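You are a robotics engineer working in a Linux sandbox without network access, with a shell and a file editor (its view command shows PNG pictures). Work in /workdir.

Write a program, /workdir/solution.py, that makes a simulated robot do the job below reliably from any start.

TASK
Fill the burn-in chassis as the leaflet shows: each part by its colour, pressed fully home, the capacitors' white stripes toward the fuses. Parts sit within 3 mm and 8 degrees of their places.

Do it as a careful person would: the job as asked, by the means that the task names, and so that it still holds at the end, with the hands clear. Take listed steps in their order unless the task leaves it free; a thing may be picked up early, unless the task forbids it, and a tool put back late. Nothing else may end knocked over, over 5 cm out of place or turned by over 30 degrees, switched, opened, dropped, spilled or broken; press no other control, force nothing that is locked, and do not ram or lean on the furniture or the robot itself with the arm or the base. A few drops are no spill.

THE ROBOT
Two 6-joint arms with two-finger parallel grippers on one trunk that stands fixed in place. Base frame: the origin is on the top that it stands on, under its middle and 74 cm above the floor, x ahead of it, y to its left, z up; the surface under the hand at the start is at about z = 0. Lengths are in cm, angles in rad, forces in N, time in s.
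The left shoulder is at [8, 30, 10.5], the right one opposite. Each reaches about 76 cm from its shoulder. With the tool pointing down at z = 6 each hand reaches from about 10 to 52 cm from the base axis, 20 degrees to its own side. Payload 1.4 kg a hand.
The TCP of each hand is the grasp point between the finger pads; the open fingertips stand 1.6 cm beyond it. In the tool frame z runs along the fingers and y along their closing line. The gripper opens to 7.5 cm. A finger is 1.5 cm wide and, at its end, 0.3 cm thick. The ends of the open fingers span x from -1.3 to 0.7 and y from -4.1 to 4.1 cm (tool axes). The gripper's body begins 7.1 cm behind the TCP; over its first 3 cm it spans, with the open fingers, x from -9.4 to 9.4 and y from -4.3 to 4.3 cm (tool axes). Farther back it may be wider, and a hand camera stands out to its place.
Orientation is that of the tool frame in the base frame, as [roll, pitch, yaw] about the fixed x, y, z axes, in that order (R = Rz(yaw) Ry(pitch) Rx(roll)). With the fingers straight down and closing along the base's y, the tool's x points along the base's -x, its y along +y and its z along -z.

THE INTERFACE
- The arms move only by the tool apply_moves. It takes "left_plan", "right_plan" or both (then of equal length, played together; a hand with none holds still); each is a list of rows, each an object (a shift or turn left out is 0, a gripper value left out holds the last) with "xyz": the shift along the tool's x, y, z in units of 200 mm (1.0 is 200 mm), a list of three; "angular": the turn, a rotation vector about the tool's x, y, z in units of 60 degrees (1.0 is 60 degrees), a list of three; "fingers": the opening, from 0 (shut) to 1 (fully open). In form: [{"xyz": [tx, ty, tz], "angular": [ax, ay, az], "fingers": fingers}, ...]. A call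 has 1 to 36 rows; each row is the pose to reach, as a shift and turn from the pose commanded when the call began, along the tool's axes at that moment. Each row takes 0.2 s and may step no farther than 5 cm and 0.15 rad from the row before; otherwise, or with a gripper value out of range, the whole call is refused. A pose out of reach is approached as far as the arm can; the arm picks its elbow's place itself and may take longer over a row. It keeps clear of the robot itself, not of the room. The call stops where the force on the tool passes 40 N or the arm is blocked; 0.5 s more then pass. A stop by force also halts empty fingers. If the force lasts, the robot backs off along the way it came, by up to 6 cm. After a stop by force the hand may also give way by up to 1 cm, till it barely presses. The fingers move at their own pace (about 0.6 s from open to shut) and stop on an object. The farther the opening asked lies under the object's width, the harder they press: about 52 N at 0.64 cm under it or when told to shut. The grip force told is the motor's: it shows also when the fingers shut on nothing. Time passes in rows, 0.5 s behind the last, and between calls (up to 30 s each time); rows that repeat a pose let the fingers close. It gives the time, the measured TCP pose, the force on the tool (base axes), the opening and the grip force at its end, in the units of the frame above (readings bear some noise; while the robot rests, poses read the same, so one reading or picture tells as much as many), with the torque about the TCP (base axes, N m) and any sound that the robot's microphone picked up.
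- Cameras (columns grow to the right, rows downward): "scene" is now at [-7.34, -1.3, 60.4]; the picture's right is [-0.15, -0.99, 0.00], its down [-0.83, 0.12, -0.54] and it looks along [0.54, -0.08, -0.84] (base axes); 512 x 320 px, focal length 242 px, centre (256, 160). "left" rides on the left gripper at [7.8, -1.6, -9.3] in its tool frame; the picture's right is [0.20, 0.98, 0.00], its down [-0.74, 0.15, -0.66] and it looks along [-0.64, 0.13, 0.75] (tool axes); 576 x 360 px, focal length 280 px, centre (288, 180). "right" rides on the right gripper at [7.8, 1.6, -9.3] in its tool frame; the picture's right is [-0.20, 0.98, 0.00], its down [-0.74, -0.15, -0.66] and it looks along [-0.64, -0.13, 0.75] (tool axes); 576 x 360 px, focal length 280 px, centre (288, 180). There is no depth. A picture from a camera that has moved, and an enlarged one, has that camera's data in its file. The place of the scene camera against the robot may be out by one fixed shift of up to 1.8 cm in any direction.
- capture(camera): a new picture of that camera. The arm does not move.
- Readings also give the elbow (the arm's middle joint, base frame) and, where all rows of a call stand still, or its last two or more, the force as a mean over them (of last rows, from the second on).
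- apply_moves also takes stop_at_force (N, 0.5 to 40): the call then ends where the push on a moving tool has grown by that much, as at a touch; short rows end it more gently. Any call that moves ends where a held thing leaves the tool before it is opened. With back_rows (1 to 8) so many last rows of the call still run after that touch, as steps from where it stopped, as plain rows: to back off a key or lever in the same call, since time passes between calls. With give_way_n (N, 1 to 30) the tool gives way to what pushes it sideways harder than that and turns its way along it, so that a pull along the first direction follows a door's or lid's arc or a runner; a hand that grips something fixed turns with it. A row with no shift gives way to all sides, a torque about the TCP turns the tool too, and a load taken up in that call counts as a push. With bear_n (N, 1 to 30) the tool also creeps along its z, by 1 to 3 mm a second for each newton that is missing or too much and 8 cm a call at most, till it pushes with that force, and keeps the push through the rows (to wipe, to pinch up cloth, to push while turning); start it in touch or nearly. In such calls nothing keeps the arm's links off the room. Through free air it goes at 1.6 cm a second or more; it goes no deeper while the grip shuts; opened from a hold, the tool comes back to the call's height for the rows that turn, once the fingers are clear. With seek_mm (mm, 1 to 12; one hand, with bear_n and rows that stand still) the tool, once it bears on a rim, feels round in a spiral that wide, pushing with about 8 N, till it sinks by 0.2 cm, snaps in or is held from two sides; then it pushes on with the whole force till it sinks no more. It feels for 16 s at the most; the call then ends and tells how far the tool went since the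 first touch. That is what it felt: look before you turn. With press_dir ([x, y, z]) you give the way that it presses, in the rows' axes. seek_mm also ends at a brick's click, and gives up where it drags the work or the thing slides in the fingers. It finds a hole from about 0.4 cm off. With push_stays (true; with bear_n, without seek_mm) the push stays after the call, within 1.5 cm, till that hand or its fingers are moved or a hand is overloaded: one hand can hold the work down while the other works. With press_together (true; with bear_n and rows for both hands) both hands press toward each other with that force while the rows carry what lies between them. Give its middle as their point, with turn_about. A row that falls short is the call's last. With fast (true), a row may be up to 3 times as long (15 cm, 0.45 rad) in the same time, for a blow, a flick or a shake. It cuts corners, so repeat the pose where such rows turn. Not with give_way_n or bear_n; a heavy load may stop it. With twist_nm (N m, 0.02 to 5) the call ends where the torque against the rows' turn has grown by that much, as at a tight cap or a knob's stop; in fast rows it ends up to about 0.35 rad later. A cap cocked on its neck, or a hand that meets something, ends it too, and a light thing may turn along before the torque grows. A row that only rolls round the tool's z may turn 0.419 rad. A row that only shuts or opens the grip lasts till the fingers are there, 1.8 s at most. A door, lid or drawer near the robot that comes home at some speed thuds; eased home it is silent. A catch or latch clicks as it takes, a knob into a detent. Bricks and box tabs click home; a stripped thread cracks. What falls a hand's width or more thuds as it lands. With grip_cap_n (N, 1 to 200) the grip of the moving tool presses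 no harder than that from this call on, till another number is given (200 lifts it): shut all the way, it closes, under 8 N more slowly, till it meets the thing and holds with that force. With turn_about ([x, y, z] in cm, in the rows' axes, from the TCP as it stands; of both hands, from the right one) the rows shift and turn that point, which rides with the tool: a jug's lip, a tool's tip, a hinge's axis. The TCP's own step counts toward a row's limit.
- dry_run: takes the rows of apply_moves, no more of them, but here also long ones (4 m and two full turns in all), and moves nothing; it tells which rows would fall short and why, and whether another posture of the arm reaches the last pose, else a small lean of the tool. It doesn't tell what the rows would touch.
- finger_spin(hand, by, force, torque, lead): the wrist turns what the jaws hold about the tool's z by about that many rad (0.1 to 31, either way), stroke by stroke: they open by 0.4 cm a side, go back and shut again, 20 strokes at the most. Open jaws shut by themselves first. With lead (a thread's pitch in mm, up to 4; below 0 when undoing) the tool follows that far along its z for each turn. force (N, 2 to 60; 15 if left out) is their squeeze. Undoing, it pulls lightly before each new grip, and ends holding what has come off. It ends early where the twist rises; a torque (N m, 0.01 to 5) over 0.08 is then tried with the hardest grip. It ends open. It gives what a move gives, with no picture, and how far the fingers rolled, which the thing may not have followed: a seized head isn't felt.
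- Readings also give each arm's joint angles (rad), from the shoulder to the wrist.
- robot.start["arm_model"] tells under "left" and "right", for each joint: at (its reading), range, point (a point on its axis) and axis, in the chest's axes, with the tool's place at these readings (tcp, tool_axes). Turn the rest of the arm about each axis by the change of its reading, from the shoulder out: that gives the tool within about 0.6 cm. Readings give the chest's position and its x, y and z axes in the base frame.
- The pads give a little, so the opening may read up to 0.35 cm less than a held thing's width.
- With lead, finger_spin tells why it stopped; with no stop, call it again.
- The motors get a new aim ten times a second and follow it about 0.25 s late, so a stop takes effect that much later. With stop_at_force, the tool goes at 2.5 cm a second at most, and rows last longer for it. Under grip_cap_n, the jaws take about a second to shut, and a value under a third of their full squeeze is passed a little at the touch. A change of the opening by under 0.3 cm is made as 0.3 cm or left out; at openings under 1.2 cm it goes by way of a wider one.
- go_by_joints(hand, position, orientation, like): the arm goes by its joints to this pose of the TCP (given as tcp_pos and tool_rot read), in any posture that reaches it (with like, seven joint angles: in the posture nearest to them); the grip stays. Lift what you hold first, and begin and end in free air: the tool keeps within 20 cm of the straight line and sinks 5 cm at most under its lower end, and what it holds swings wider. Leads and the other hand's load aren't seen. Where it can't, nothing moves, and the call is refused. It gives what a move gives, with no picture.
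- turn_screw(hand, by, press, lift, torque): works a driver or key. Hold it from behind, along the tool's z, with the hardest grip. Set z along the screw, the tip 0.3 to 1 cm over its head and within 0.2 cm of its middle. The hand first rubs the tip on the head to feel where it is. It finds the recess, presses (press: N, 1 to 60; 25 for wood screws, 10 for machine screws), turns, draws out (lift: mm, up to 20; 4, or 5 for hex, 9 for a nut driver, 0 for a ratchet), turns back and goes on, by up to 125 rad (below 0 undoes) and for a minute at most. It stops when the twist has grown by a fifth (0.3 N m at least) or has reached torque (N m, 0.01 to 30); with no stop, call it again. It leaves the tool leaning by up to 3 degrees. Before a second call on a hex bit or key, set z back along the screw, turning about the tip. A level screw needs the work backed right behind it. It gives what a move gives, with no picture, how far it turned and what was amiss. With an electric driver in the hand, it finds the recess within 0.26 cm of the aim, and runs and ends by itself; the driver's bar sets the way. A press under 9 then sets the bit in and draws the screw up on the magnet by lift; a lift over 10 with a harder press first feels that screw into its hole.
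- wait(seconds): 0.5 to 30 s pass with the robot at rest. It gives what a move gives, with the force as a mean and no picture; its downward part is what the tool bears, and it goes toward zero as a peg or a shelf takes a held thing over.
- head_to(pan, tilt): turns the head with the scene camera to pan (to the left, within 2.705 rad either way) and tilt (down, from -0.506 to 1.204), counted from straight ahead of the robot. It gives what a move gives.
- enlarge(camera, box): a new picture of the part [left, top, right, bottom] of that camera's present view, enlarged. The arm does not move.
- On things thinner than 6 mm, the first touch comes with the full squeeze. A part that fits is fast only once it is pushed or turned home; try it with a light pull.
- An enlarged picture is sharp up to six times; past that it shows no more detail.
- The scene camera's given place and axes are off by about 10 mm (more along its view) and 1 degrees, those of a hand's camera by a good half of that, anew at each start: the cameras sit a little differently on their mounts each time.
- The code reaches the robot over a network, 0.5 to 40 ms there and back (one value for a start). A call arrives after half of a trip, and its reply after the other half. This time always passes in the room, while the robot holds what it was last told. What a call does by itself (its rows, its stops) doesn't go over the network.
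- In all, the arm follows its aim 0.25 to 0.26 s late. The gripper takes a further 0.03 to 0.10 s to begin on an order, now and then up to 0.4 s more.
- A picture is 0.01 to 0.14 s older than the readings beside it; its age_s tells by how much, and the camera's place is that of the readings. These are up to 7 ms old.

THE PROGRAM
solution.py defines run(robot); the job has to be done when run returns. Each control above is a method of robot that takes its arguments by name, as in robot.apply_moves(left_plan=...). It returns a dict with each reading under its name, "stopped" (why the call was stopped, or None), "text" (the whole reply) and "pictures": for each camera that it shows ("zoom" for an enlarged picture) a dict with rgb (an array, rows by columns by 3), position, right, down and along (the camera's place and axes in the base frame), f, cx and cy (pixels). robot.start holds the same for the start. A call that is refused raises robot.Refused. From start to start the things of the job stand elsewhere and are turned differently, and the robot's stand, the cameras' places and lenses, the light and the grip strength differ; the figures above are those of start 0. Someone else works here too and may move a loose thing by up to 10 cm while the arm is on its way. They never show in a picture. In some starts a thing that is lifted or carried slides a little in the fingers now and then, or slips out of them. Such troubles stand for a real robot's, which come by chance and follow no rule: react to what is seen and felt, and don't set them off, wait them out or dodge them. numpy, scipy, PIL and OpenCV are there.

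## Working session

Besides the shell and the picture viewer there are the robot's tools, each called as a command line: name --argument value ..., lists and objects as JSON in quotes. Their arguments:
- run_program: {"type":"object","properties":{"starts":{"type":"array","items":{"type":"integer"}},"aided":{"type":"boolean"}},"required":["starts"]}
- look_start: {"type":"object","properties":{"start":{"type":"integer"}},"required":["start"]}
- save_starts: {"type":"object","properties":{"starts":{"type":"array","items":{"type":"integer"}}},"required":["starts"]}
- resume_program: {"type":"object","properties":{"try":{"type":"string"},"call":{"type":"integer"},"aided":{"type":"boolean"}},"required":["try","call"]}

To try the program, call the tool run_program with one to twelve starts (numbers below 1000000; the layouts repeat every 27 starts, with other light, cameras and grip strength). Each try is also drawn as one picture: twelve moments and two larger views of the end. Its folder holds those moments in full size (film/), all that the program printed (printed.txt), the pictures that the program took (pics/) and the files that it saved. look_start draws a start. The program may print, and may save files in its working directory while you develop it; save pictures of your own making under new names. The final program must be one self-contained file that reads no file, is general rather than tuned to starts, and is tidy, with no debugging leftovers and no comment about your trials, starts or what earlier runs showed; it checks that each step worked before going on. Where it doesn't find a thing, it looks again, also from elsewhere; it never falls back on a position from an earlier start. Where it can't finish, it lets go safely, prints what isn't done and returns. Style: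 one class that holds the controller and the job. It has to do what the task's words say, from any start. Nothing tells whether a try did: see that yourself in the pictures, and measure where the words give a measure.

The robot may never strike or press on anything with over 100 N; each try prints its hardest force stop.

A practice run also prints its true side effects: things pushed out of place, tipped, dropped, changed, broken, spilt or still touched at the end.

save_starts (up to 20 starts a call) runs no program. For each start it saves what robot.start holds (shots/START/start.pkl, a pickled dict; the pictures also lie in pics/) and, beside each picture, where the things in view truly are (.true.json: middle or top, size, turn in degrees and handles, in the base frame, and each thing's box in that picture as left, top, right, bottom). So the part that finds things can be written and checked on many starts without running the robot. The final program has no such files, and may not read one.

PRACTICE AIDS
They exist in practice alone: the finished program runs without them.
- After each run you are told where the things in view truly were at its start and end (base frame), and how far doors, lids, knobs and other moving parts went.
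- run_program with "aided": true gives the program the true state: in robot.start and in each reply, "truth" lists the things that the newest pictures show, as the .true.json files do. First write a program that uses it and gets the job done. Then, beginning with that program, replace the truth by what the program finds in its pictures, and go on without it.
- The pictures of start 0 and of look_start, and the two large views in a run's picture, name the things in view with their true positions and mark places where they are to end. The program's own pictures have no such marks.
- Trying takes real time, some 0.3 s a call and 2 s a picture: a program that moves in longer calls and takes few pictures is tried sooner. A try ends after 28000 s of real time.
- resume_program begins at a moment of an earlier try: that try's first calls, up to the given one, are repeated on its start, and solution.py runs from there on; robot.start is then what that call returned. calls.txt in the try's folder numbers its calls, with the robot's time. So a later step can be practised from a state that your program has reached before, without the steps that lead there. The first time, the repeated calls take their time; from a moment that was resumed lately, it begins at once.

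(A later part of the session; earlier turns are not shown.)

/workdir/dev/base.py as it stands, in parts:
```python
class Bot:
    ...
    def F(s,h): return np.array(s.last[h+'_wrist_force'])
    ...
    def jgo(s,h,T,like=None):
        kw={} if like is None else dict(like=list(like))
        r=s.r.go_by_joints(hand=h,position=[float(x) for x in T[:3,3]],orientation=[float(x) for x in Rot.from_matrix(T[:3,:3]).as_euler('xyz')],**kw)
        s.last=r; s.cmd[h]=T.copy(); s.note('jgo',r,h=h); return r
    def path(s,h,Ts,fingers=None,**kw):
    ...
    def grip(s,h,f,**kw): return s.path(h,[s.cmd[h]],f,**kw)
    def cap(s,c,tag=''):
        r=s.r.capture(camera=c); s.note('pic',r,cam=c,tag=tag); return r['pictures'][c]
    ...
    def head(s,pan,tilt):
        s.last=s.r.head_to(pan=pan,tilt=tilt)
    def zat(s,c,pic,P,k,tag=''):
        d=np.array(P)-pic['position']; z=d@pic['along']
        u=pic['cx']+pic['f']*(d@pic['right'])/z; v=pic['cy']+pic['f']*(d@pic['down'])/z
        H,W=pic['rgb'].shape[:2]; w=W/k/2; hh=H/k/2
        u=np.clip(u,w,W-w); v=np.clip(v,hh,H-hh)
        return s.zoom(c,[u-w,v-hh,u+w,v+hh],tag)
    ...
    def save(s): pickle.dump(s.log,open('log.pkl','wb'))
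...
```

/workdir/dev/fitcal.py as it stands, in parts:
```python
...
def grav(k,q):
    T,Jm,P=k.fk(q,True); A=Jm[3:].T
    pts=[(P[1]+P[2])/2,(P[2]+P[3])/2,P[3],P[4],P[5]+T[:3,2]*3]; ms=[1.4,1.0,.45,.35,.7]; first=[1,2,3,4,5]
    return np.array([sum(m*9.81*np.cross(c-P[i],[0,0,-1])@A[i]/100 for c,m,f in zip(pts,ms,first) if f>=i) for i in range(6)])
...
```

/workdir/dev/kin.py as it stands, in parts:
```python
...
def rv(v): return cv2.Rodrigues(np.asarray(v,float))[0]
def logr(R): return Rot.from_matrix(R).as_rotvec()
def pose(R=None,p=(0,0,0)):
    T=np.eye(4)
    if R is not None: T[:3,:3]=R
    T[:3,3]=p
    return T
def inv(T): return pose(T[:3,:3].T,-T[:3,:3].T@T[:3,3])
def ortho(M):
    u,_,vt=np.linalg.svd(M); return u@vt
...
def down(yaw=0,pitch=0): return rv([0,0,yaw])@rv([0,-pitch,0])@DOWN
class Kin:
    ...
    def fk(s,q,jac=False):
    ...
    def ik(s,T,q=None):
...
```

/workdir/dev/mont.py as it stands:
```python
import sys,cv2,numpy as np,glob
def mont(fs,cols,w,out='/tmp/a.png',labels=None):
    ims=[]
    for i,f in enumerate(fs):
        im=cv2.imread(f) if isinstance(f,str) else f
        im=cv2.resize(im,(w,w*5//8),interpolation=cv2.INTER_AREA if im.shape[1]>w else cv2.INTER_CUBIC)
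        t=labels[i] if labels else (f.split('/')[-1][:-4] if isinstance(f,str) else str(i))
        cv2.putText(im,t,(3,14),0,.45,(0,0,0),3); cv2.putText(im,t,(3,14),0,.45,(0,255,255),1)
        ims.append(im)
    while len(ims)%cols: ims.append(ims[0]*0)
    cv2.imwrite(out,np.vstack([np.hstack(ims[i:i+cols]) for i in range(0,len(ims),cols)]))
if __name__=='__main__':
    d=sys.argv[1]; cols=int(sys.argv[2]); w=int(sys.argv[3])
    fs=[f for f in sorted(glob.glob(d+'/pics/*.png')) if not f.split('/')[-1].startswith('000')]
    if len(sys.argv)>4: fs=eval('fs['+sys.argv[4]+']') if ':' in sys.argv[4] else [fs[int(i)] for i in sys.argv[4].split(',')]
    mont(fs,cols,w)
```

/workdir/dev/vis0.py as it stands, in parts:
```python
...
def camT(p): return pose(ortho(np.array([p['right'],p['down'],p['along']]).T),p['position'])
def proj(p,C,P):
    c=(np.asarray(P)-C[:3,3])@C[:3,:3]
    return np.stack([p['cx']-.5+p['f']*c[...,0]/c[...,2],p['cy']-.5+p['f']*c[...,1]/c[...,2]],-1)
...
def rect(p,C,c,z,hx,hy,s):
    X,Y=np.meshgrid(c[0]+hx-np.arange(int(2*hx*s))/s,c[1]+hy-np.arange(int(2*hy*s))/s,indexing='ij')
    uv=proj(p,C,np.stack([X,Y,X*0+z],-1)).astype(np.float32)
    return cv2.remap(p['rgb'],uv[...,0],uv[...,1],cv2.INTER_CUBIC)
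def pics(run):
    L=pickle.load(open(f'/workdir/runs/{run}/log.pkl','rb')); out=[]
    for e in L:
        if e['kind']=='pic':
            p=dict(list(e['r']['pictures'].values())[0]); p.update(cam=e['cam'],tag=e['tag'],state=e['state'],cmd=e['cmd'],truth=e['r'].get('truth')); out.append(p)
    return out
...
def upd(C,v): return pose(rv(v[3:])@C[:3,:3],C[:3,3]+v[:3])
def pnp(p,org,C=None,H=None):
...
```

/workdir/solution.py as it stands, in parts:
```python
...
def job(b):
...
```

View /tmp/a.png

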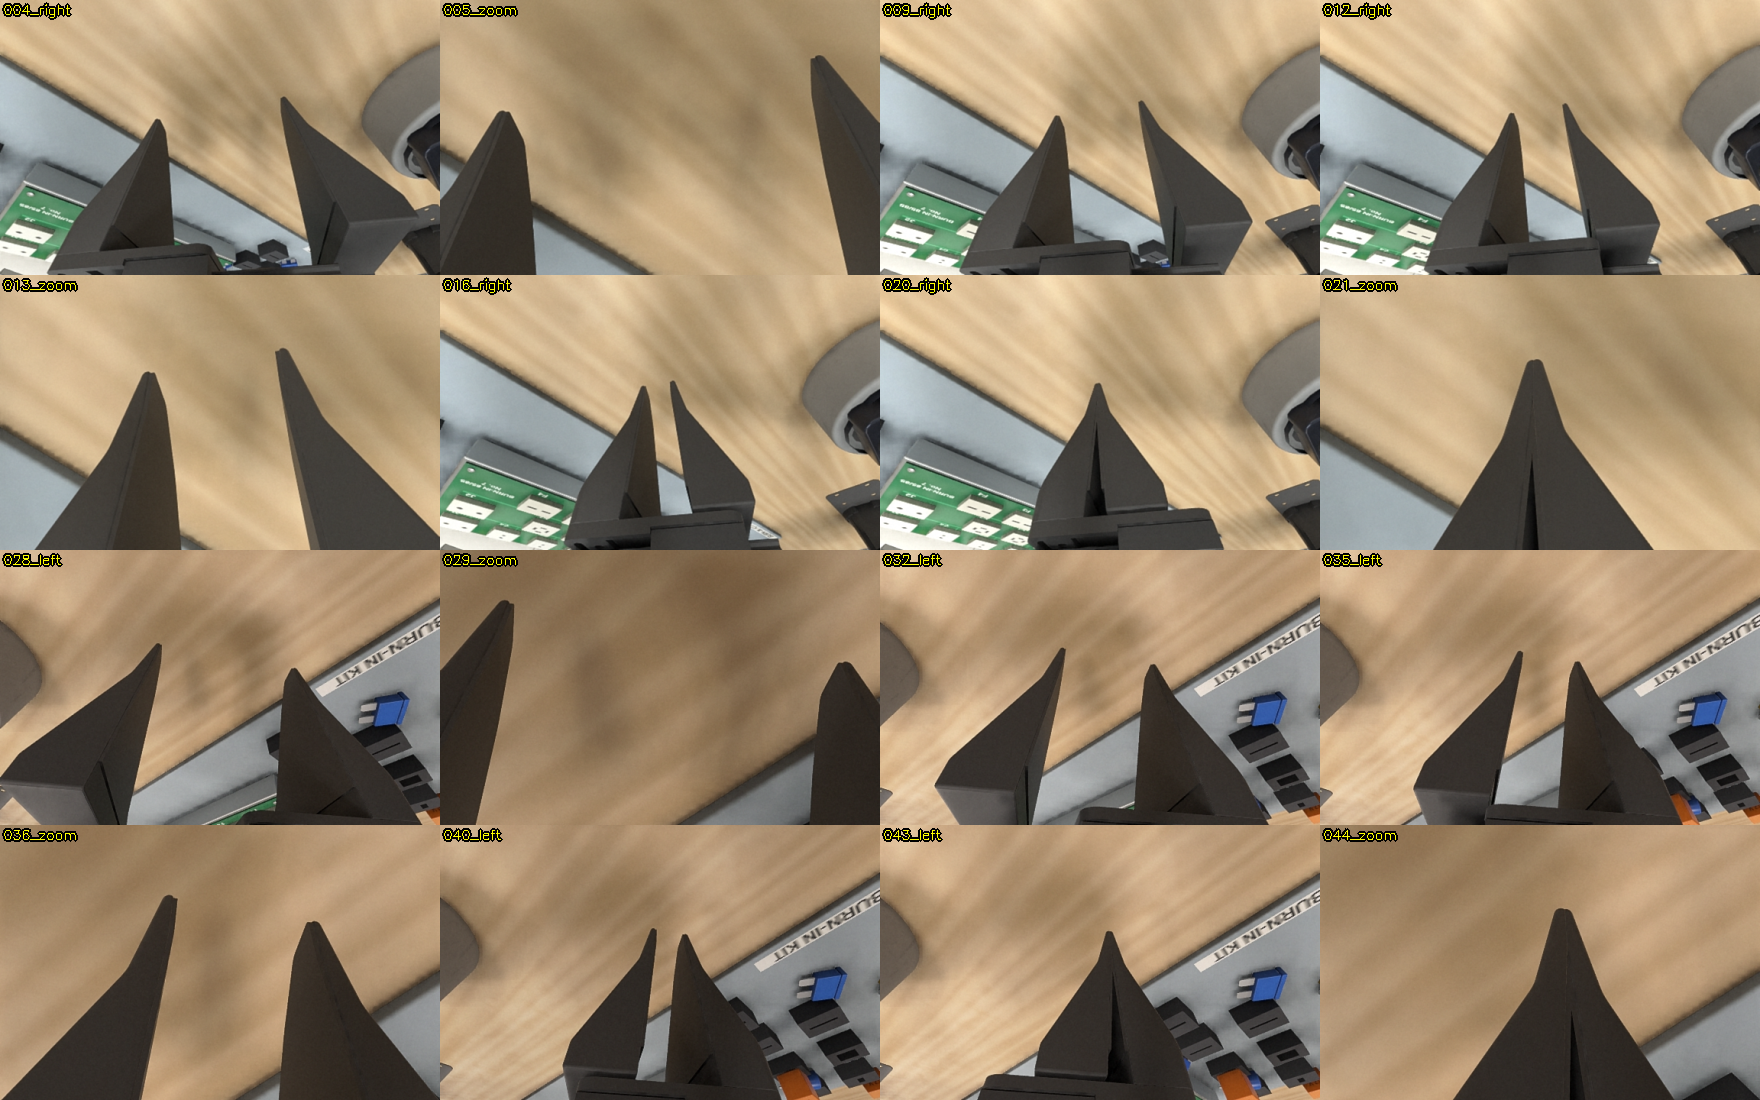

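```bash
cd /workdir
cat > /tmp/t.py <<'E'
import sys; sys.path.insert(0,'/workdir/dev')
from vis0 import *
np.set_printoptions(suppress=True,linewidth=170,precision=2)
def apexes(p,up):
    g=cv2.GaussianBlur(p['rgb'][...,0].astype(np.float32),(0,0),.8)
    thr=(np.percentile(g,3)+np.median(g[:60]))/2
    n,lab,st,_=cv2.connectedComponentsWithStats((g<thr).astype(np.uint8)); out=[]
    for i in range(1,n):
        if st[i,4]>3000 and st[i,1]+st[i,3]==360:
            yx=np.argwhere(lab==i)[:,::-1]; s=yx@up; top=yx[s>s.max()-3]; out.append(top.mean(0)+up*1.5)
    return sorted(out,key=lambda a:a[0])
for run in('008_start0','008_start7'):
  P=pics(run)
  for h in('right','left'):
    L=[p for p in P if p['cam']==h and p['tag']=='fingz']
    T=pose(Rot.from_euler('xyz',L[0]['state'][h+'_tool_rot']).as_matrix(),L[0]['state'][h+'_tcp_pos']); M=inv(T)@camT(L[0])
    a=proj(L[0],M,[[0,-1,1.6],[0,1,1.6]]); d=a[1]-a[0]; up=np.array([d[1],-d[0]])/np.linalg.norm(d)
    A=[apexes(p,up) for p in L]
    def f(v):
        Mm=upd(M,v[:6]); o=[]
        for p,a,w in zip(L,A,(7.5,3,0)):
            X=[[.6,-w/2-v[6],1.6],[.6,w/2+v[6],1.6]] if w else [[.6,0,1.6]]
            o.append((proj(p,Mm,X)-a).ravel())
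        return np.r_[np.concatenate(o),v[:3]/.6,v[3:6]/.01]
    r=least_squares(f,np.zeros(7)); print(run,h,r.x[:3],np.degrees(r.x[3:6]),r.x[6].round(3),r.fun[:10],[p['state'][h+'_width'] for p in L])
D=pickle.load(open('/tmp/cal.pkl','rb'))
exec(open('dev/fitcal.py').read().split('D=pickle.load')[-1].split('\n',1)[1].split('for key')[0])
band=np.array([7,22,18,16,11,15])*1e-3
for key,(k,L) in D.items():
    Ms=[inv(l['T'])@l['C0'] for l in L]; M0=pose(ortho(np.mean([m[:3,:3] for m in Ms],0)),np.mean([m[:3,3] for m in Ms],0))
    L=[l for l in L if np.linalg.norm(l['C'][:3,3]-l['C0'][:3,3])<3.5]
    for l in L: l['q2']=k.ik(l['C0']@inv(M0),l['q'])[0]; l['g']=grav(k,l['q']); l['e']=np.clip((l['qc']-l['q2'])/band,-1,1)
    for name,sb,sg in(('base+g',.02,.005),('base',.02,1e-6),('g',1e-6,.005)):
        sig=np.r_[[.03]*6,[.5]*3,[.01]*3,[sg]*6,[.004]*6,[sb*20]*3,[sb]*3]
        def f(u):
            v=u*sig; M=M0@pose(rv(v[9:12]),v[6:9]); out=[]
            for l in L:
                A=pose(rv(v[27:30]),v[24:27])@k.fk(l['q2']+v[:6]+v[12:18]*l['g']+v[18:24]*l['e']); B=l['C']@inv(M)
                out.append(np.r_[A[:3,3]-B[:3,3],logr(A[:3,:3]@B[:3,:3].T)*15])
            return np.r_[np.array(out).ravel()/.03,u]
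        r=least_squares(f,np.zeros(30),loss='soft_l1'); v=r.x*sig; o=r.fun[:-30].reshape(-1,6)*.3
        print(key,name,o.std(0),'off',np.degrees(v[:6]),'m',v[6:9],np.degrees(v[9:12]),'\n     g',v[13:16]*1e3,'e',v[18:24]*1e3,'base',v[24:27],np.degrees(v[27:30]))
E
python3 /tmp/t.py
```

```text
008_start0 right [-0.19  0.02  0.03] [ 0.06 -0.03  0.07] 0.152 [-0.16 -0.02 -0.17  0.    0.09 -0.14  0.12 -0.15  0.12  0.31] [7.5, 3.0, 0.0]
008_start0 left [-0.77 -0.29  0.75] [-0.01 -0.05 -0.24] 0.183 [ 0.43  0.09  0.27 -0.13 -0.4  -0.21 -0.19 -0.06 -0.13  0.31] [7.5, 3.0, 0.0]
008_start7 right [-0.34  0.01 -0.02] [ 0.16 -0.06  0.15] 0.165 [-0.39 -0.13 -0.38 -0.14  0.27 -0.07  0.32  0.02  0.18  0.33] [7.5, 3.01, 0.0]
008_start7 left [ -4.32 -24.     6.77] [-46.52   0.02 -26.63] 17.332 [ -7.92   2.39  24.41   2.43  15.28  -3.61  21.57   4.01 -43.45  -2.34] [7.5, 3.01, 0.0]
('007_start0', 'left') base+g [0.401 0.496 0.207 0.223 0.256 0.358] off [-1.565  0.316  0.632  2.875 -1.252  2.087] m [-0.442  0.173  0.979] [-0.087  0.162  0.067] 
     g [0.756 0.406 1.717] e [-4.39  -1.603 -0.584 -3.961 -2.455 -5.838] base [ 1.176  0.386 -0.374] [-0.113 -1.094 -1.173]
('007_start0', 'left') base [0.417 0.505 0.211 0.242 0.267 0.354] off [-1.547  1.094  0.597  2.698 -1.339  2.036] m [-0.44   0.232  0.9  ] [-0.092  0.165  0.061] 
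     g [ 0. -0. -0.] e [-4.651 -1.635 -0.698 -3.859 -2.559 -5.762] base [ 1.114  0.467 -0.327] [-0.058 -1.147 -1.096]
('007_start0', 'left') g [0.591 1.197 0.48  0.748 0.393 0.433] off [-1.924  3.096 -4.102  2.929 -0.76   0.558] m [-0.446  0.37   0.756] [-0.007  0.074  0.126] 
     g [-1.549  8.24  -4.797] e [-4.807 -1.64  -0.777 -3.88  -2.096 -5.627] base [ 0.  0. -0.] [ 0. -0. -0.]
('007_start0', 'right') base+g [0.355 0.335 0.246 0.168 0.25  0.309] off [-0.348  0.231  0.238 -1.594 -2.025 -0.597] m [0.013 0.003 0.032] [-0.634  0.023 -0.072] 
     g [0.809 0.438 9.844] e [-3.272 -1.111 -0.605 -1.963 -2.445 -6.647] base [-0.029 -0.093  0.017] [-0.238 -0.742 -0.369]
('007_start0', 'right') base [0.354 0.365 0.26  0.212 0.307 0.305] off [-0.28   0.85   0.235 -1.564 -2.069 -0.613] m [ 0.014  0.16  -0.166] [-0.624  0.015 -0.084] 
     g [0. 0. 0.] e [-3.415 -1.087 -0.825 -2.289 -2.708 -6.643] base [-0.048 -0.118 -0.139] [-0.272 -0.741 -0.465]
('007_start0', 'right') g [0.389 0.466 0.449 0.332 0.31  0.37 ] off [-0.243 -1.773  0.732 -1.193 -1.354 -0.304] m [ 0.024 -0.002  0.078] [-0.613  0.018 -0.048] 
     g [ 2.424  0.116 12.443] e [-3.081 -1.15  -0.694 -2.187 -2.34  -6.191] base [-0.  0.  0.] [-0. -0. -0.]
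('007_start3', 'left') base+g [0.327 0.302 0.247 0.183 0.156 0.134] off [-1.198  0.242  0.407  1.674 -0.583 -4.689] m [-0.16   0.857  0.951] [-0.162 -0.144  0.161] 
     g [ 0.623 -0.329  5.292] e [-4.2   -1.643 -0.503 -1.161 -1.485 -2.419] base [ 0.559  0.115 -0.313] [ 0.356 -0.795 -1.223]
('007_start3', 'left') base [0.337 0.307 0.26  0.195 0.174 0.137] off [-1.118  0.895  0.161  1.603 -0.626 -4.722] m [-0.159  0.943  0.839] [-0.158 -0.143  0.163] 
     g [ 0. -0.  0.] e [-4.261 -1.567 -0.59  -1.204 -1.503 -2.434] base [ 0.536  0.174 -0.291] [ 0.424 -0.78  -1.098]
('007_start3', 'left') g [0.541 0.775 0.434 0.411 0.331 0.254] off [-0.679  3.554 -3.342  1.584 -0.052 -5.59 ] m [-0.201  1.249  0.455] [-0.164 -0.081  0.223] 
     g [-1.644  4.825 -0.5  ] e [-4.368 -1.653 -0.524 -0.912 -1.233 -2.365] base [ 0. -0.  0.] [ 0. -0. -0.]
('007_start3', 'right') base+g [0.207 0.289 0.23  0.091 0.142 0.149] off [-0.582  0.414 -0.061 -0.05   1.003  3.211] m [0.093 0.386 0.763] [0.027 0.003 0.213] 
     g [1.011 2.19  8.176] e [-3.228 -1.291 -0.538 -0.898 -1.711 -2.341] base [ 0.238 -0.036 -0.088] [ 0.077 -1.147  0.692]
('007_start3', 'right') base [0.213 0.308 0.248 0.124 0.249 0.143] off [-0.539  1.038  0.401  0.044  0.943  3.179] m [0.092 0.558 0.549] [ 0.038 -0.005  0.197] 
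     g [0. 0. 0.] e [-3.396 -1.257 -0.729 -1.158 -1.958 -2.389] base [ 0.223 -0.059 -0.329] [ 0.033 -1.142  0.601]
('007_start3', 'right') g [0.233 0.477 0.324 0.351 0.187 0.219] off [ 0.029  0.45  -2.409  0.088  1.364  3.034] m [0.114 0.407 0.716] [ 0.098 -0.013  0.22 ] 
     g [0.081 7.146 1.811] e [-3.739 -1.466 -0.947 -1.181 -2.091 -1.868] base [0. 0. 0.] [-0. -0.  0.]
```

```bash
cd /workdir; mkdir -p src; cat > dev/ctl.py <<'E'
BAND=np.array([7,22,17,16,11,15])*1e-3
PLAY=np.array([3.7,1.4,.6,1.8,2.,4.])*1e-3
np.set_printoptions(suppress=True,linewidth=200,precision=2)
class Ctl(Bot):
    def __init__(s,robot):
        super().__init__(robot)
        s.out=open('out.txt','w')
        s.qc={h:s.qr(h) for h in s.k}; s.cal={h:np.zeros(24) for h in s.k}; s.obs={h:[] for h in s.k}; s.M={}; s.M0={}
        s.org=[t for t in robot.start['truth'] if 'chassis' in t['name']][0]['centre'][:2] if 'arm_model' in robot.start else None
    def say(s,*a): print(*a,file=s.out,flush=True)
    def qr(s,h): return s.k[h].ik(s.T(h),s.q(h))[0]
    def sat(s,h): return np.clip((s.qc[h]-s.qr(h))/BAND,-1,1)
    def model(s,h,q,sat=0,v=None):
        v=s.cal[h] if v is None else v
        return pose(rv(v[15:18]),v[12:15])@s.k[h].fk(q+v[:6]-(PLAY+v[6:12])*sat)@pose(rv(v[21:24]),v[18:21])
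    def tool(s,h): return s.model(h,s.qr(h),s.sat(h))
    def solve(s,h,T,q=None):
        v=s.cal[h]; q=s.qr(h) if q is None else q
        q,e=s.k[h].ik(inv(pose(rv(v[15:18]),v[12:15]))@T@inv(pose(rv(v[21:24]),v[18:21])),q+v[:6])
        return q-v[:6],e
    def sync(s,h,T=None):
        T=s.T(h) if T is None else T
        s.jgo(h,T); s.qc[h]=s.k[h].ik(T,s.q(h))[0]
    def play(s,h,qs,fingers=None,**kw):
        k=s.k[h]; qs=[np.clip(q,k.rng[:,0]+.003,k.rng[:,1]-.003) for q in qs]; rows=[]; a=s.qc[h]
        for q in qs:
            n=1
            while True:
                Ts=[k.fk(a+(q-a)*i/n) for i in range(n+1)]
                if all(np.linalg.norm(A[:3,3]-B[:3,3])<4.7 and np.linalg.norm(logr(A[:3,:3].T@B[:3,:3]))<.143 for A,B in zip(Ts,Ts[1:])): break
                n+=1
            rows+=Ts[1:]; a=q
        for i in range(0,len(rows),36):
            r=s.path(h,rows[i:i+36],fingers,**kw)
            if r['stopped']: s.say('STOP',r['stopped']); s.qc[h]=s.qr(h); return r
        s.qc[h]=a; return r
    def glide(s,h,Ts,fingers=None,step=1.5,hold=1,extra=0,**kw):
        Ts=Ts if isinstance(Ts,list) else [Ts]
        A=s.tool(h); q=s.qr(h); qs=[q]
        for B in Ts:
            w=logr(A[:3,:3].T@B[:3,:3]); d=B[:3,3]-A[:3,3]; n=max(1,int(np.ceil(max(np.linalg.norm(d)/step,np.linalg.norm(w)/.1))))
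            for i in range(1,n+1):
                q,e=s.solve(h,pose(A[:3,:3]@rv(w*i/n),A[:3,3]+d*i/n),q); qs.append(q)
            A=B
        if e>.1: s.say('unreachable',e)
        qs=np.array(qs); rows=[]; pos=qs[0].copy(); lead=np.zeros(6)
        for q in qs[1:]:
            mv=np.abs(q-pos)>.002; lead=np.where(mv,np.sign(q-pos)*(BAND+PLAY),lead); pos=np.where(mv,q,pos); rows.append(q+lead+extra)
        return s.play(h,rows+[rows[-1]]*hold,fingers,**kw)
    def travel(s,h,T,fingers=None):
        q,e=s.solve(h,T)
        if e>.1: s.say('unreachable travel',e)
        return s.play(h,[q+np.sign(q-s.qr(h))*BAND*.8],fingers)
    def err(s,h,T):
        A=s.tool(h); return np.r_[A[:3,3]-T[:3,3],np.degrees(logr(A[:3,:3]@T[:3,:3].T))]
    def fingers(s,h):
        L=[]; M=None
        for f in(1,0):
            s.grip(h,f); s.last=s.r.wait(seconds=.5)
            if M is None: p=s.cap(h); M=inv(s.T(h))@camT(p)
            w=s.last[h+'_width']; z=s.zat(h,p,(s.T(h)@[.7,0,1.2,1])[:3],2.2)
            a=proj(z,M,[[0,-1,1.6],[0,1,1.6]]); d=a[1]-a[0]; up=np.array([d[1],-d[0]])/np.linalg.norm(d)
            g=cv2.GaussianBlur(z['rgb'][...,0].astype(np.float32),(0,0),.8); thr=(np.percentile(g,3)+np.median(g[:100]))/2
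            yx=np.argwhere(g<thr)[:,::-1]
            for X in([[.7,-w/2-.16,1.6],[.7,w/2+.16,1.6]] if f else [[.7,0,1.6]]):
                c=yx[np.linalg.norm(yx-proj(z,M,X),axis=1)<90]; t=c@up; L.append((z,X,c[t>t.max()-3].mean(0)+up*1.5))
        r=least_squares(lambda v:np.r_[np.concatenate([proj(z,upd(M,v),X)-a for z,X,a in L]),v[:3]/.6,v[3:]/.01],np.zeros(6))
        s.M[h]=upd(M,r.x); s.say('mount',h,r.x,r.fun[:6]); s.grip(h,1)
    def observe(s,h):
        p=s.cap(h,'cal'); C0=s.tool(h)@s.M[h]
        try: C,uv,j,rms=pnp(p,s.org,C0)
        except Exception as e: s.say('pnp fail'); return None
        if len(j)<10 or rms>.3: s.say('pnp poor',len(j),rms); return None
        B=C@inv(s.M[h]); s.say('obs',len(j),s.err(h,B)); s.obs[h].append((s.qr(h),s.sat(h),B))
        sig=np.r_[[.03]*6,[.0015]*6,[.4]*3,[.015]*3,[.15]*3,[.01]*3]
        def f(u):
            o=[]
            for q,sat,B in s.obs[h]:
                A=s.model(h,q,sat,u*sig); o.append(np.r_[A[:3,3]-B[:3,3],logr(A[:3,:3]@B[:3,:3].T)*15]/.04)
            return np.r_[np.concatenate(o),u]
        s.cal[h]=least_squares(f,s.cal[h]/sig,max_nfev=4).x*sig
        return B
    def lean(s,h,P,yaw,tilt):
        az=np.arctan2(P[1]-(30 if h=='left' else -30),P[0]-6)
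        return pose(rv(np.array([np.sin(az),-np.cos(az),0])*tilt)@down(yaw),P)
    def calibrate(s,h):
        sg=1 if h=='right' else -1; x,y=s.org
        s.sync(h,pose(down(1.*sg,0),[13,-16*sg,7])); s.fingers(h)
        s.travel(h,s.lean(h,[20,-16*sg,12],.6*sg,.1))
        for dx,dy,z,yaw,tilt in[(-9,-4,12,.5,.1),(-4,-2,9,-.4,.25),(-7,-2,12,.2,.4),(-4,-12,10,1.,.05),(-1,-12,10,1.9,.2),(-7,-7,9,.6,0)]:
            s.travel(h,s.lean(h,[x+dx,y+dy*sg,z],yaw*sg,tilt)); s.last=s.r.wait(seconds=.5); s.observe(h)
        s.say('cal',s.cal[h])
    def truth(s,name,near,r=None):
        T=[t for t in (r or s.last)['truth'] if name in t['name']]
        if not T: return None
        t=min(T,key=lambda t:np.linalg.norm(np.array(t['centre'])-near)); return t['centre'],t['yaw'],t['tilt']
def run(robot):
    b=Ctl(robot)
    try: job(b)
    finally: b.save()
E
sed -n '3,$p' dev/vis0.py > dev/vis1.py
cat > dev/mk.sh <<'E'
#!/bin/bash
cd /workdir; cat dev/kin.py dev/base.py dev/vis1.py dev/ctl.py "$@" > solution.py; python3 -m py_compile solution.py
E
cat > /tmp/t.py <<'E'
import sys; sys.path.insert(0,'/workdir/dev')
from vis0 import *
P=pics('006_start0'); C=np.load('/tmp/C.npy')
ims=[]
for i,c,z in((7,[43,-36.1],2.05),(6,[42.6,25.7],2.05),(8,[31.3,26.7],1.6),(8,[26.9,21],1.6)):
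    im=rect(P[i],C,c,z,4,4,45); cv2.line(im,(180,0),(180,360),(255,255,255)); cv2.line(im,(0,180),(360,180),(255,255,255)); ims.append(im)
cv2.imwrite('/tmp/a.png',np.hstack(ims)[...,::-1])
E
python3 /tmp/t.py
```

```text
(no output)
```

View /tmp/a.png

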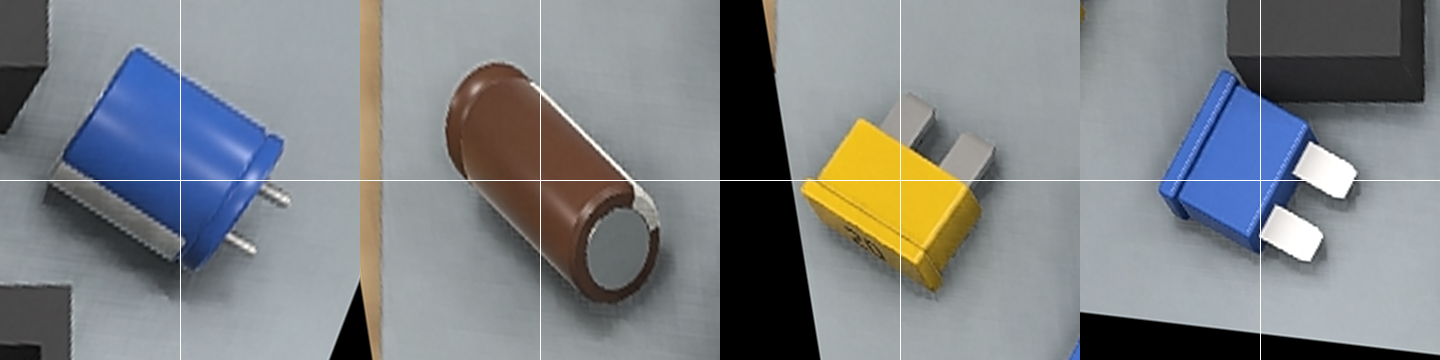

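```bash
cd /workdir; cat > dev/e5.py <<'E'
def job(b):
    b.sync('left',pose(down(.6,.1),[30,45,13]))
    b.calibrate('right')
    b.travel('right',pose(down(.6,.1),[32,-36,12]))
    b.calibrate('left')
    b.travel('left',pose(down(-.4,.1),[30,27,12]))
    b.head(-.12,.95); sc=b.cap('scene')
    for h,name,c,pd,yaw,off,w in(('right','blue plug',[43,-36.1,2.1],-123,57,1.4,4.2),('left','yellow',[31.3,26.7,1.3],-33,-33,1.0,4.8)):
        d=np.array([np.cos(np.radians(pd)),np.sin(np.radians(pd)),0]); P=np.array(c)-d*off; P[2]=2.55
        G=pose(down(np.radians(yaw)),P)
        b.travel(h,pose(None,[0,0,4])@G,w/7.5); b.cap(h,'pre')
        b.glide(h,G); b.say('at',b.err(h,G),b.F(h)); b.glide(h,G); b.say('at',b.err(h,G),b.F(h)); b.cap(h,'at')
        b.grip(h,0,grip_cap_n=15); b.say('grip',b.last[h+'_width'],b.last[h+'_grasp_force'],b.truth(name,P))
        b.glide(h,pose(None,[0,0,4])@G); p=b.cap(h,'up'); b.say('up',b.err(h,G),b.truth(name,P,b.log[-1]['r']))
        b.zat('scene',sc,P+[0,0,4],6)
    pickle.dump({k:getattr(b,k) for k in('qc','cal','obs','M','org','cmd')},open('state.pkl','wb'))
    for h,name in(('right','blue plug'),('left','yellow')):
        P=b.tool(h)[:3,3]
        for n in(5,2,1):
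            b.grip(h,0,grip_cap_n=n); b.last=b.r.wait(seconds=2); b.cap(h); b.say(n,b.last[h+'_width'],b.last[h+'_grasp_force'],b.truth(name,P,b.log[-1]['r']))
E
dev/mk.sh dev/e5.py
```

```text
(no output)
```

run_program --starts '[0]' --aided true

```text
start 0: the program ran to its end; ended at 97 s after 97 calls; force stops 0; side effects: none; picture: runs/009_start0/film.png
truly, at the start (base frame, cm): blue plug-in capacitor middle [41.9, 12.6, 2.1], turned 155.0 degrees; brown plug-in capacitor middle [42.6, 25.7, 2.1], turned 135.0 degrees; brown plug-in capacitor middle [43.1, -26.2, 2.1], turned 7.0 degrees; blue plug-in capacitor middle [43.0, -36.1, 2.1], turned 147.0 degrees; orange plug-in relay middle [38.5, 13.0, 3.6], turned -90.0 degrees; orange plug-in relay middle [51.0, 20.1, 2.1], turned -89.0 degrees; orange plug-in relay middle [38.5, -25.0, 3.6], turned -90.0 degrees; red shorting link middle [53.5, -37.7, 1.2], turned 73.0 degrees; red shorting link middle [30.5, -31.5, 3.1], turned -90.0 degrees; yellow blade fuse middle [30.5, -25.0, 3.1], turned -90.0 degrees; blue blade fuse middle [32.0, 9.8, 2.0], turned -179.0 degrees; yellow blade fuse middle [31.3, 26.7, 1.3], turned -123.0 degrees; blue blade fuse middle [26.9, 21.0, 1.3], turned 152.0 degrees; burn-in chassis middle [37.5, -6.0, 2.5], turned -90.0 degrees; burn-in kit board middle [36.5, -6.0, 1.3], turned -90.0 degrees; burn-in leaflet middle [63.5, -13.0, 13.3], turned -90.0 degrees
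truly, at the end (base frame, cm): blue plug-in capacitor middle [41.9, 12.6, 2.0], turned 155.0 degrees; brown plug-in capacitor middle [42.6, 25.7, 2.1], turned 135.0 degrees; brown plug-in capacitor middle [43.1, -26.2, 2.1], turned 7.0 degrees; blue plug-in capacitor middle [49.0, -35.4, 2.1], turned 0.0 degrees; orange plug-in relay middle [38.5, 13.0, 3.6], turned -90.0 degrees; orange plug-in relay middle [51.0, 20.1, 2.1], turned -89.0 degrees; orange plug-in relay middle [38.5, -25.0, 3.6], turned -90.0 degrees; red shorting link middle [53.5, -37.7, 1.2], turned 73.0 degrees; red shorting link middle [30.5, -31.5, 3.1], turned -90.0 degrees; yellow blade fuse middle [30.5, -25.0, 3.1], turned -90.0 degrees; blue blade fuse middle [32.0, 9.8, 2.0], turned -180.0 degrees; yellow blade fuse middle [31.3, 26.7, 1.3], turned -123.0 degrees; blue blade fuse middle [26.9, 21.0, 1.3], turned 152.0 degrees; burn-in leaflet middle [63.5, -13.0, 13.3], turned -90.0 degrees; burn-in chassis middle [37.5, -6.0, 2.5], turned -90.0 degrees; burn-in kit board middle [36.5, -6.0, 1.3], turned -90.0 degrees
```

```bash
cd /workdir; cat runs/009_start0/out.txt; python3 dev/mont.py runs/009_start0 4 440 -14:
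```

```text
mount right [-1.32 -1.65  1.72 -0.09 -0.   -0.16] [ 10.57   5.89  10.6    3.4  -21.25  -9.31]
obs 21 [ 1.43  0.51 -1.69  2.24  2.39  9.39]
obs 23 [ 0.86 -0.71  0.04  0.27 -3.19 -0.35]
obs 27 [ 0.05  0.62  0.04  0.49  1.04 -0.  ]
obs 20 [-0.94  0.4   0.34 -1.68  1.04  0.35]
obs 23 [-0.21 -0.16 -0.05 -0.97  0.46 -0.07]
obs 18 [-0.15 -0.11  0.02 -0.02  0.11 -0.01]
cal [-0.    0.01 -0.02  0.01 -0.03  0.12 -0.   -0.   -0.    0.   -0.   -0.   -0.05 -0.22 -0.06 -0.   -0.02 -0.01  1.21 -0.85 -1.02  0.09 -0.02  0.03]
mount left [-1.32  0.73  1.65  0.04 -0.    0.1 ] [-6.01  3.37 -6.82  5.63 12.85 -8.97]
obs 17 [ 0.03  3.83 -0.69 -4.65 -1.62 -8.76]
obs 13 [ 1.09  1.02  0.54 -2.21 -3.32 -1.84]
obs 18 [ 0.36 -0.33  0.34 -0.71  0.86  0.1 ]
obs 15 [-0.12  0.13  0.01  1.09 -0.5  -0.11]
obs 12 [-0.04  0.1  -0.03  0.28  0.35 -0.1 ]
obs 17 [-0.03  0.18 -0.04  0.09 -0.25  0.03]
cal [-0.04 -0.03  0.04  0.02 -0.02  0.14  0.   -0.   -0.    0.    0.   -0.    0.62 -3.72  0.25  0.03  0.   -0.06  0.62  0.41 -0.55 -0.05 -0.   -0.02]
at [-0.21 -0.29  1.92 -1.33 -0.16  0.32] [ 2.9  1.  14.6]
at [-0.27 -0.19  1.88 -1.24 -0.52 -0.7 ] [ 3.6  0.1 13.3]
grip 1.16 8.5 ([49.0, -35.4, 2.1], 0.0, 90)
up [-0.14 -0.05  3.97  0.14  0.26  0.1 ] ([49.0, -35.4, 2.1], 0.0, 90)
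at [-0.82 -0.05  0.85 -0.16  2.36  0.13] [ 4.2  0.3 15.1]
at [-0.82 -0.03  0.85 -0.15  2.22  0.13] [ 4.   1.7 15.4]
grip 0.6 9.7 ([31.3, 26.7, 1.3], -123.0, 87)
up [-0.07  0.1   4.33  0.18 -0.25  0.12] ([31.3, 26.7, 1.3], -123.0, 87)
5 0.0 15.0 ([49.0, -35.4, 2.1], 0.0, 90)
2 0.0 15.0 ([49.0, -35.4, 2.1], 0.0, 90)
1 0.0 14.9 ([49.0, -35.4, 2.1], 0.0, 90)
5 0.0 19.4 ([31.3, 26.7, 1.3], -123.0, 87)
2 0.0 19.8 ([31.3, 26.7, 1.3], -123.0, 87)
1 0.0 19.8 ([31.3, 26.7, 1.3], -123.0, 87)
```

View /tmp/a.png

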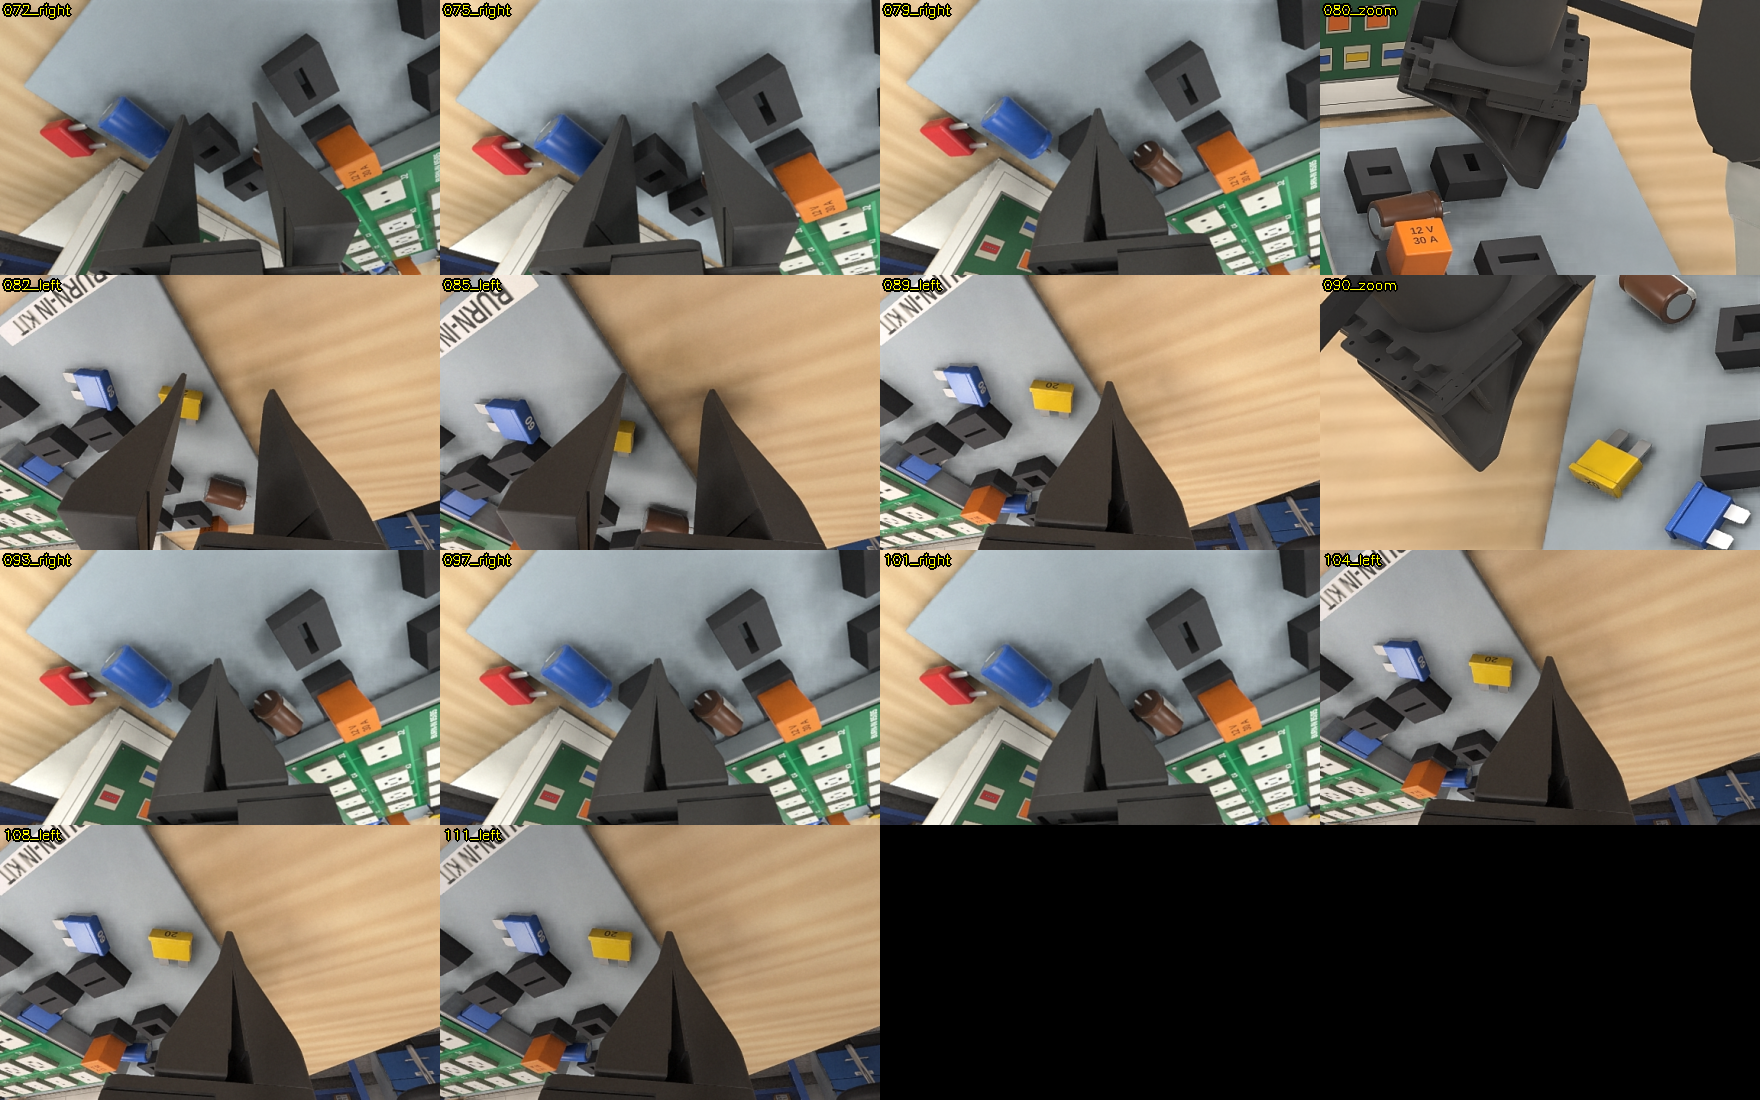

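```bash
cd /workdir; python3 dev/mont.py runs/009_start0 3 400 0,1,2; cat > /tmp/t.py <<'E'
import sys; sys.path.insert(0,'/workdir/dev')
from vis0 import *
L=pickle.load(open('runs/009_start0/log.pkl','rb')); prev=None
for i,e in enumerate(L):
    t=[x['centre'] for x in e['r'].get('truth',[]) if 'blue plug' in x['name'] and x['centre'][1]<-20]
    if t and t!=prev or 36<i<52: print(i,e['kind'],e.get('h'),e['state']['time_s'],e['state']['right_tcp_pos'],t); prev=t or prev
E
python3 /tmp/t.py
```

```text
0 jgo left 1.1 [39.82, -29.44, 12.2] [[43.0, -36.1, 2.1]]
37 pic None 46.8 [32.7, -34.96, 10.17] [[43.0, -36.1, 2.1]]
38 move left 48.8 [32.69, -34.96, 10.17] [[43.0, -36.1, 2.1]]
39 pic None 49.8 [32.69, -34.96, 10.17] [[43.0, -36.1, 2.1]]
40 move left 52.5 [32.68, -34.96, 10.17] [[43.0, -36.1, 2.1]]
41 pic None 53.5 [32.68, -34.96, 10.17] [[43.0, -36.1, 2.1]]
42 move left 55.7 [32.68, -34.97, 10.18] [[43.0, -36.1, 2.1]]
43 pic None 56.8 [32.67, -34.97, 10.18] [[43.0, -36.1, 2.1]]
44 move right 58.1 [43.92, -33.44, 4.46] [[49.0, -35.4, 2.1]]
45 pic None 58.1 [43.92, -33.44, 4.46] [[49.0, -35.4, 2.1]]
46 move right 59.4 [43.95, -33.97, 2.58] [[49.0, -35.4, 2.1]]
47 move right 60.5 [43.91, -33.87, 2.54] [[49.0, -35.4, 2.1]]
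48 pic None 60.5 [43.91, -33.87, 2.54] [[49.0, -35.4, 2.1]]
49 move right 66.1 [44.54, -34.33, 2.45] [[49.0, -35.4, 2.1]]
50 move right 67.7 [43.82, -33.66, 4.63] [[49.0, -35.4, 2.1]]
51 pic None 67.7 [43.82, -33.66, 4.63] [[49.0, -35.4, 2.1]]
```

View /tmp/a.png

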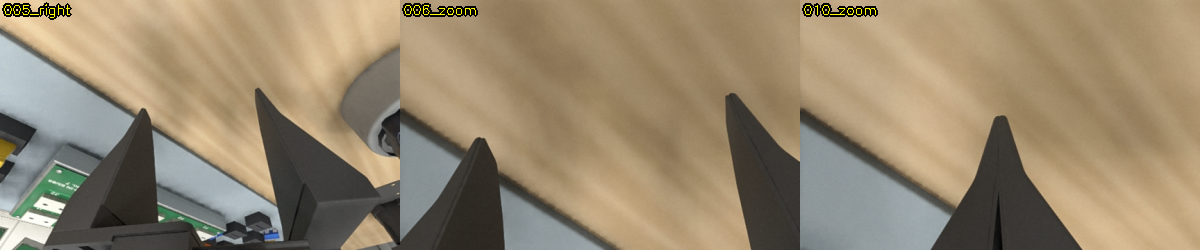

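```bash
cd /workdir
python3 - <<'E'
s=open('dev/ctl.py').read()
a=s.index('    def fingers(s,h):'); b=s.index('    def observe')
s=s[:a]+'''    def fingers(s,h):
        L=[]; M=None; Z=[]
        for f in(1,0):
            s.grip(h,f); s.last=s.r.wait(seconds=.5)
            if M is None: p=s.cap(h); M=inv(s.T(h))@camT(p); aim=(s.T(h)@[.7,0,1.2,1])[:3]
            z=s.zat(h,p,aim,2.2); Z.append((z,s.last[h+'_width'],cv2.GaussianBlur(z['rgb'][...,0].astype(np.float32),(0,0),.8)))
        for i,(z,w,g) in enumerate(Z):
            a=proj(z,M,[[0,-1,1.6],[0,1,1.6]]); d=a[1]-a[0]; up=np.array([d[1],-d[0]])/np.linalg.norm(d)
            thr=(np.percentile(g,3)+np.median(g[:100]))/2
            yx=np.argwhere((g<thr)&(Z[1-i][2]>g*1.5))[:,::-1]
            for X in([[.7,-w/2-.16,1.6],[.7,w/2+.16,1.6]] if i==0 else [[.7,0,1.6]]):
                c=yx[np.linalg.norm(yx-proj(z,M,X),axis=1)<80]; t=c@up; L.append((z,X,c[t>t.max()-3].mean(0)+up*1.5))
        r=least_squares(lambda v:np.r_[np.concatenate([proj(z,upd(M,v),X)-a for z,X,a in L]),v[:3]/.6,v[3:]/.01],np.zeros(6))
        s.M[h]=upd(M,r.x); s.say('mount',h,r.x,r.fun[:6]); s.grip(h,1)
'''+s[b:]
open('dev/ctl.py','w').write(s)
s=open('dev/e5.py').read()
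s=s.replace("""        d=np.array([np.cos""","""        b.travel(h,pose(down(np.radians(yaw)),np.array(c)+[0,0,5]),w/7.5); b.cap(h); c2,y2,_=b.truth(name,np.array(c),b.log[-1]['r']); b.say(c2,y2)
        if np.linalg.norm(np.array(c2)-c)>1: c=c2; pd=y2+90; yaw=pd-180
        d=np.array([np.cos""").replace("b.grip(h,0,grip_cap_n=15);","b.grip(h,0,grip_cap_n=15); b.last=b.r.wait(seconds=1);")
open('dev/e5.py','w').write(s)
E
dev/mk.sh dev/e5.py
```

```text
(no output)
```

run_program --starts '[0]' --aided true

```text
start 0: the program ran to its end; ended at 99 s after 103 calls; force stops 0; side effects: burn capacitor3 is still touched; burn fuse11 is still touched; picture: runs/010_start0/film.png
truly, at the start (base frame, cm): blue plug-in capacitor middle [41.9, 12.6, 2.1], turned 155.0 degrees; brown plug-in capacitor middle [42.6, 25.7, 2.1], turned 135.0 degrees; brown plug-in capacitor middle [43.1, -26.2, 2.1], turned 7.0 degrees; blue plug-in capacitor middle [43.0, -36.1, 2.1], turned 147.0 degrees; orange plug-in relay middle [38.5, 13.0, 3.6], turned -90.0 degrees; orange plug-in relay middle [51.0, 20.1, 2.1], turned -89.0 degrees; orange plug-in relay middle [38.5, -25.0, 3.6], turned -90.0 degrees; red shorting link middle [53.5, -37.7, 1.2], turned 73.0 degrees; red shorting link middle [30.5, -31.5, 3.1], turned -90.0 degrees; yellow blade fuse middle [30.5, -25.0, 3.1], turned -90.0 degrees; blue blade fuse middle [32.0, 9.8, 2.0], turned -179.0 degrees; yellow blade fuse middle [31.3, 26.7, 1.3], turned -123.0 degrees; blue blade fuse middle [26.9, 21.0, 1.3], turned 152.0 degrees; burn-in chassis middle [37.5, -6.0, 2.5], turned -90.0 degrees; burn-in kit board middle [36.5, -6.0, 1.3], turned -90.0 degrees; burn-in leaflet middle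 [63.5, -13.0, 13.3], turned -90.0 degrees
truly, at the end (base frame, cm): blue plug-in capacitor middle [41.9, 12.6, 2.1], turned 155.0 degrees; brown plug-in capacitor middle [42.6, 25.7, 2.1], turned 135.0 degrees; brown plug-in capacitor middle [43.1, -26.2, 2.1], turned 7.0 degrees; blue plug-in capacitor middle [42.6, -36.4, 6.5], turned 144.0 degrees; orange plug-in relay middle [38.5, 13.0, 3.6], turned -90.0 degrees; orange plug-in relay middle [51.0, 20.1, 2.1], turned -89.0 degrees; orange plug-in relay middle [38.5, -25.0, 3.6], turned -90.0 degrees; red shorting link middle [53.5, -37.7, 1.2], turned 73.0 degrees; red shorting link middle [30.5, -31.5, 3.1], turned -90.0 degrees; yellow blade fuse middle [30.5, -25.0, 3.1], turned -90.0 degrees; blue blade fuse middle [32.0, 9.8, 2.0], turned -180.0 degrees; yellow blade fuse middle [31.3, 26.2, 5.6], turned -125.0 degrees; blue blade fuse middle [26.9, 21.0, 1.3], turned 152.0 degrees; burn-in leaflet middle [63.5, -13.0, 13.3], turned -90.0 degrees; burn-in chassis middle [37.5, -6.0, 2.5], turned -90.0 degrees; burn-in kit board middle [36.5, -6.0, 1.3], turned -90.0 degrees
```

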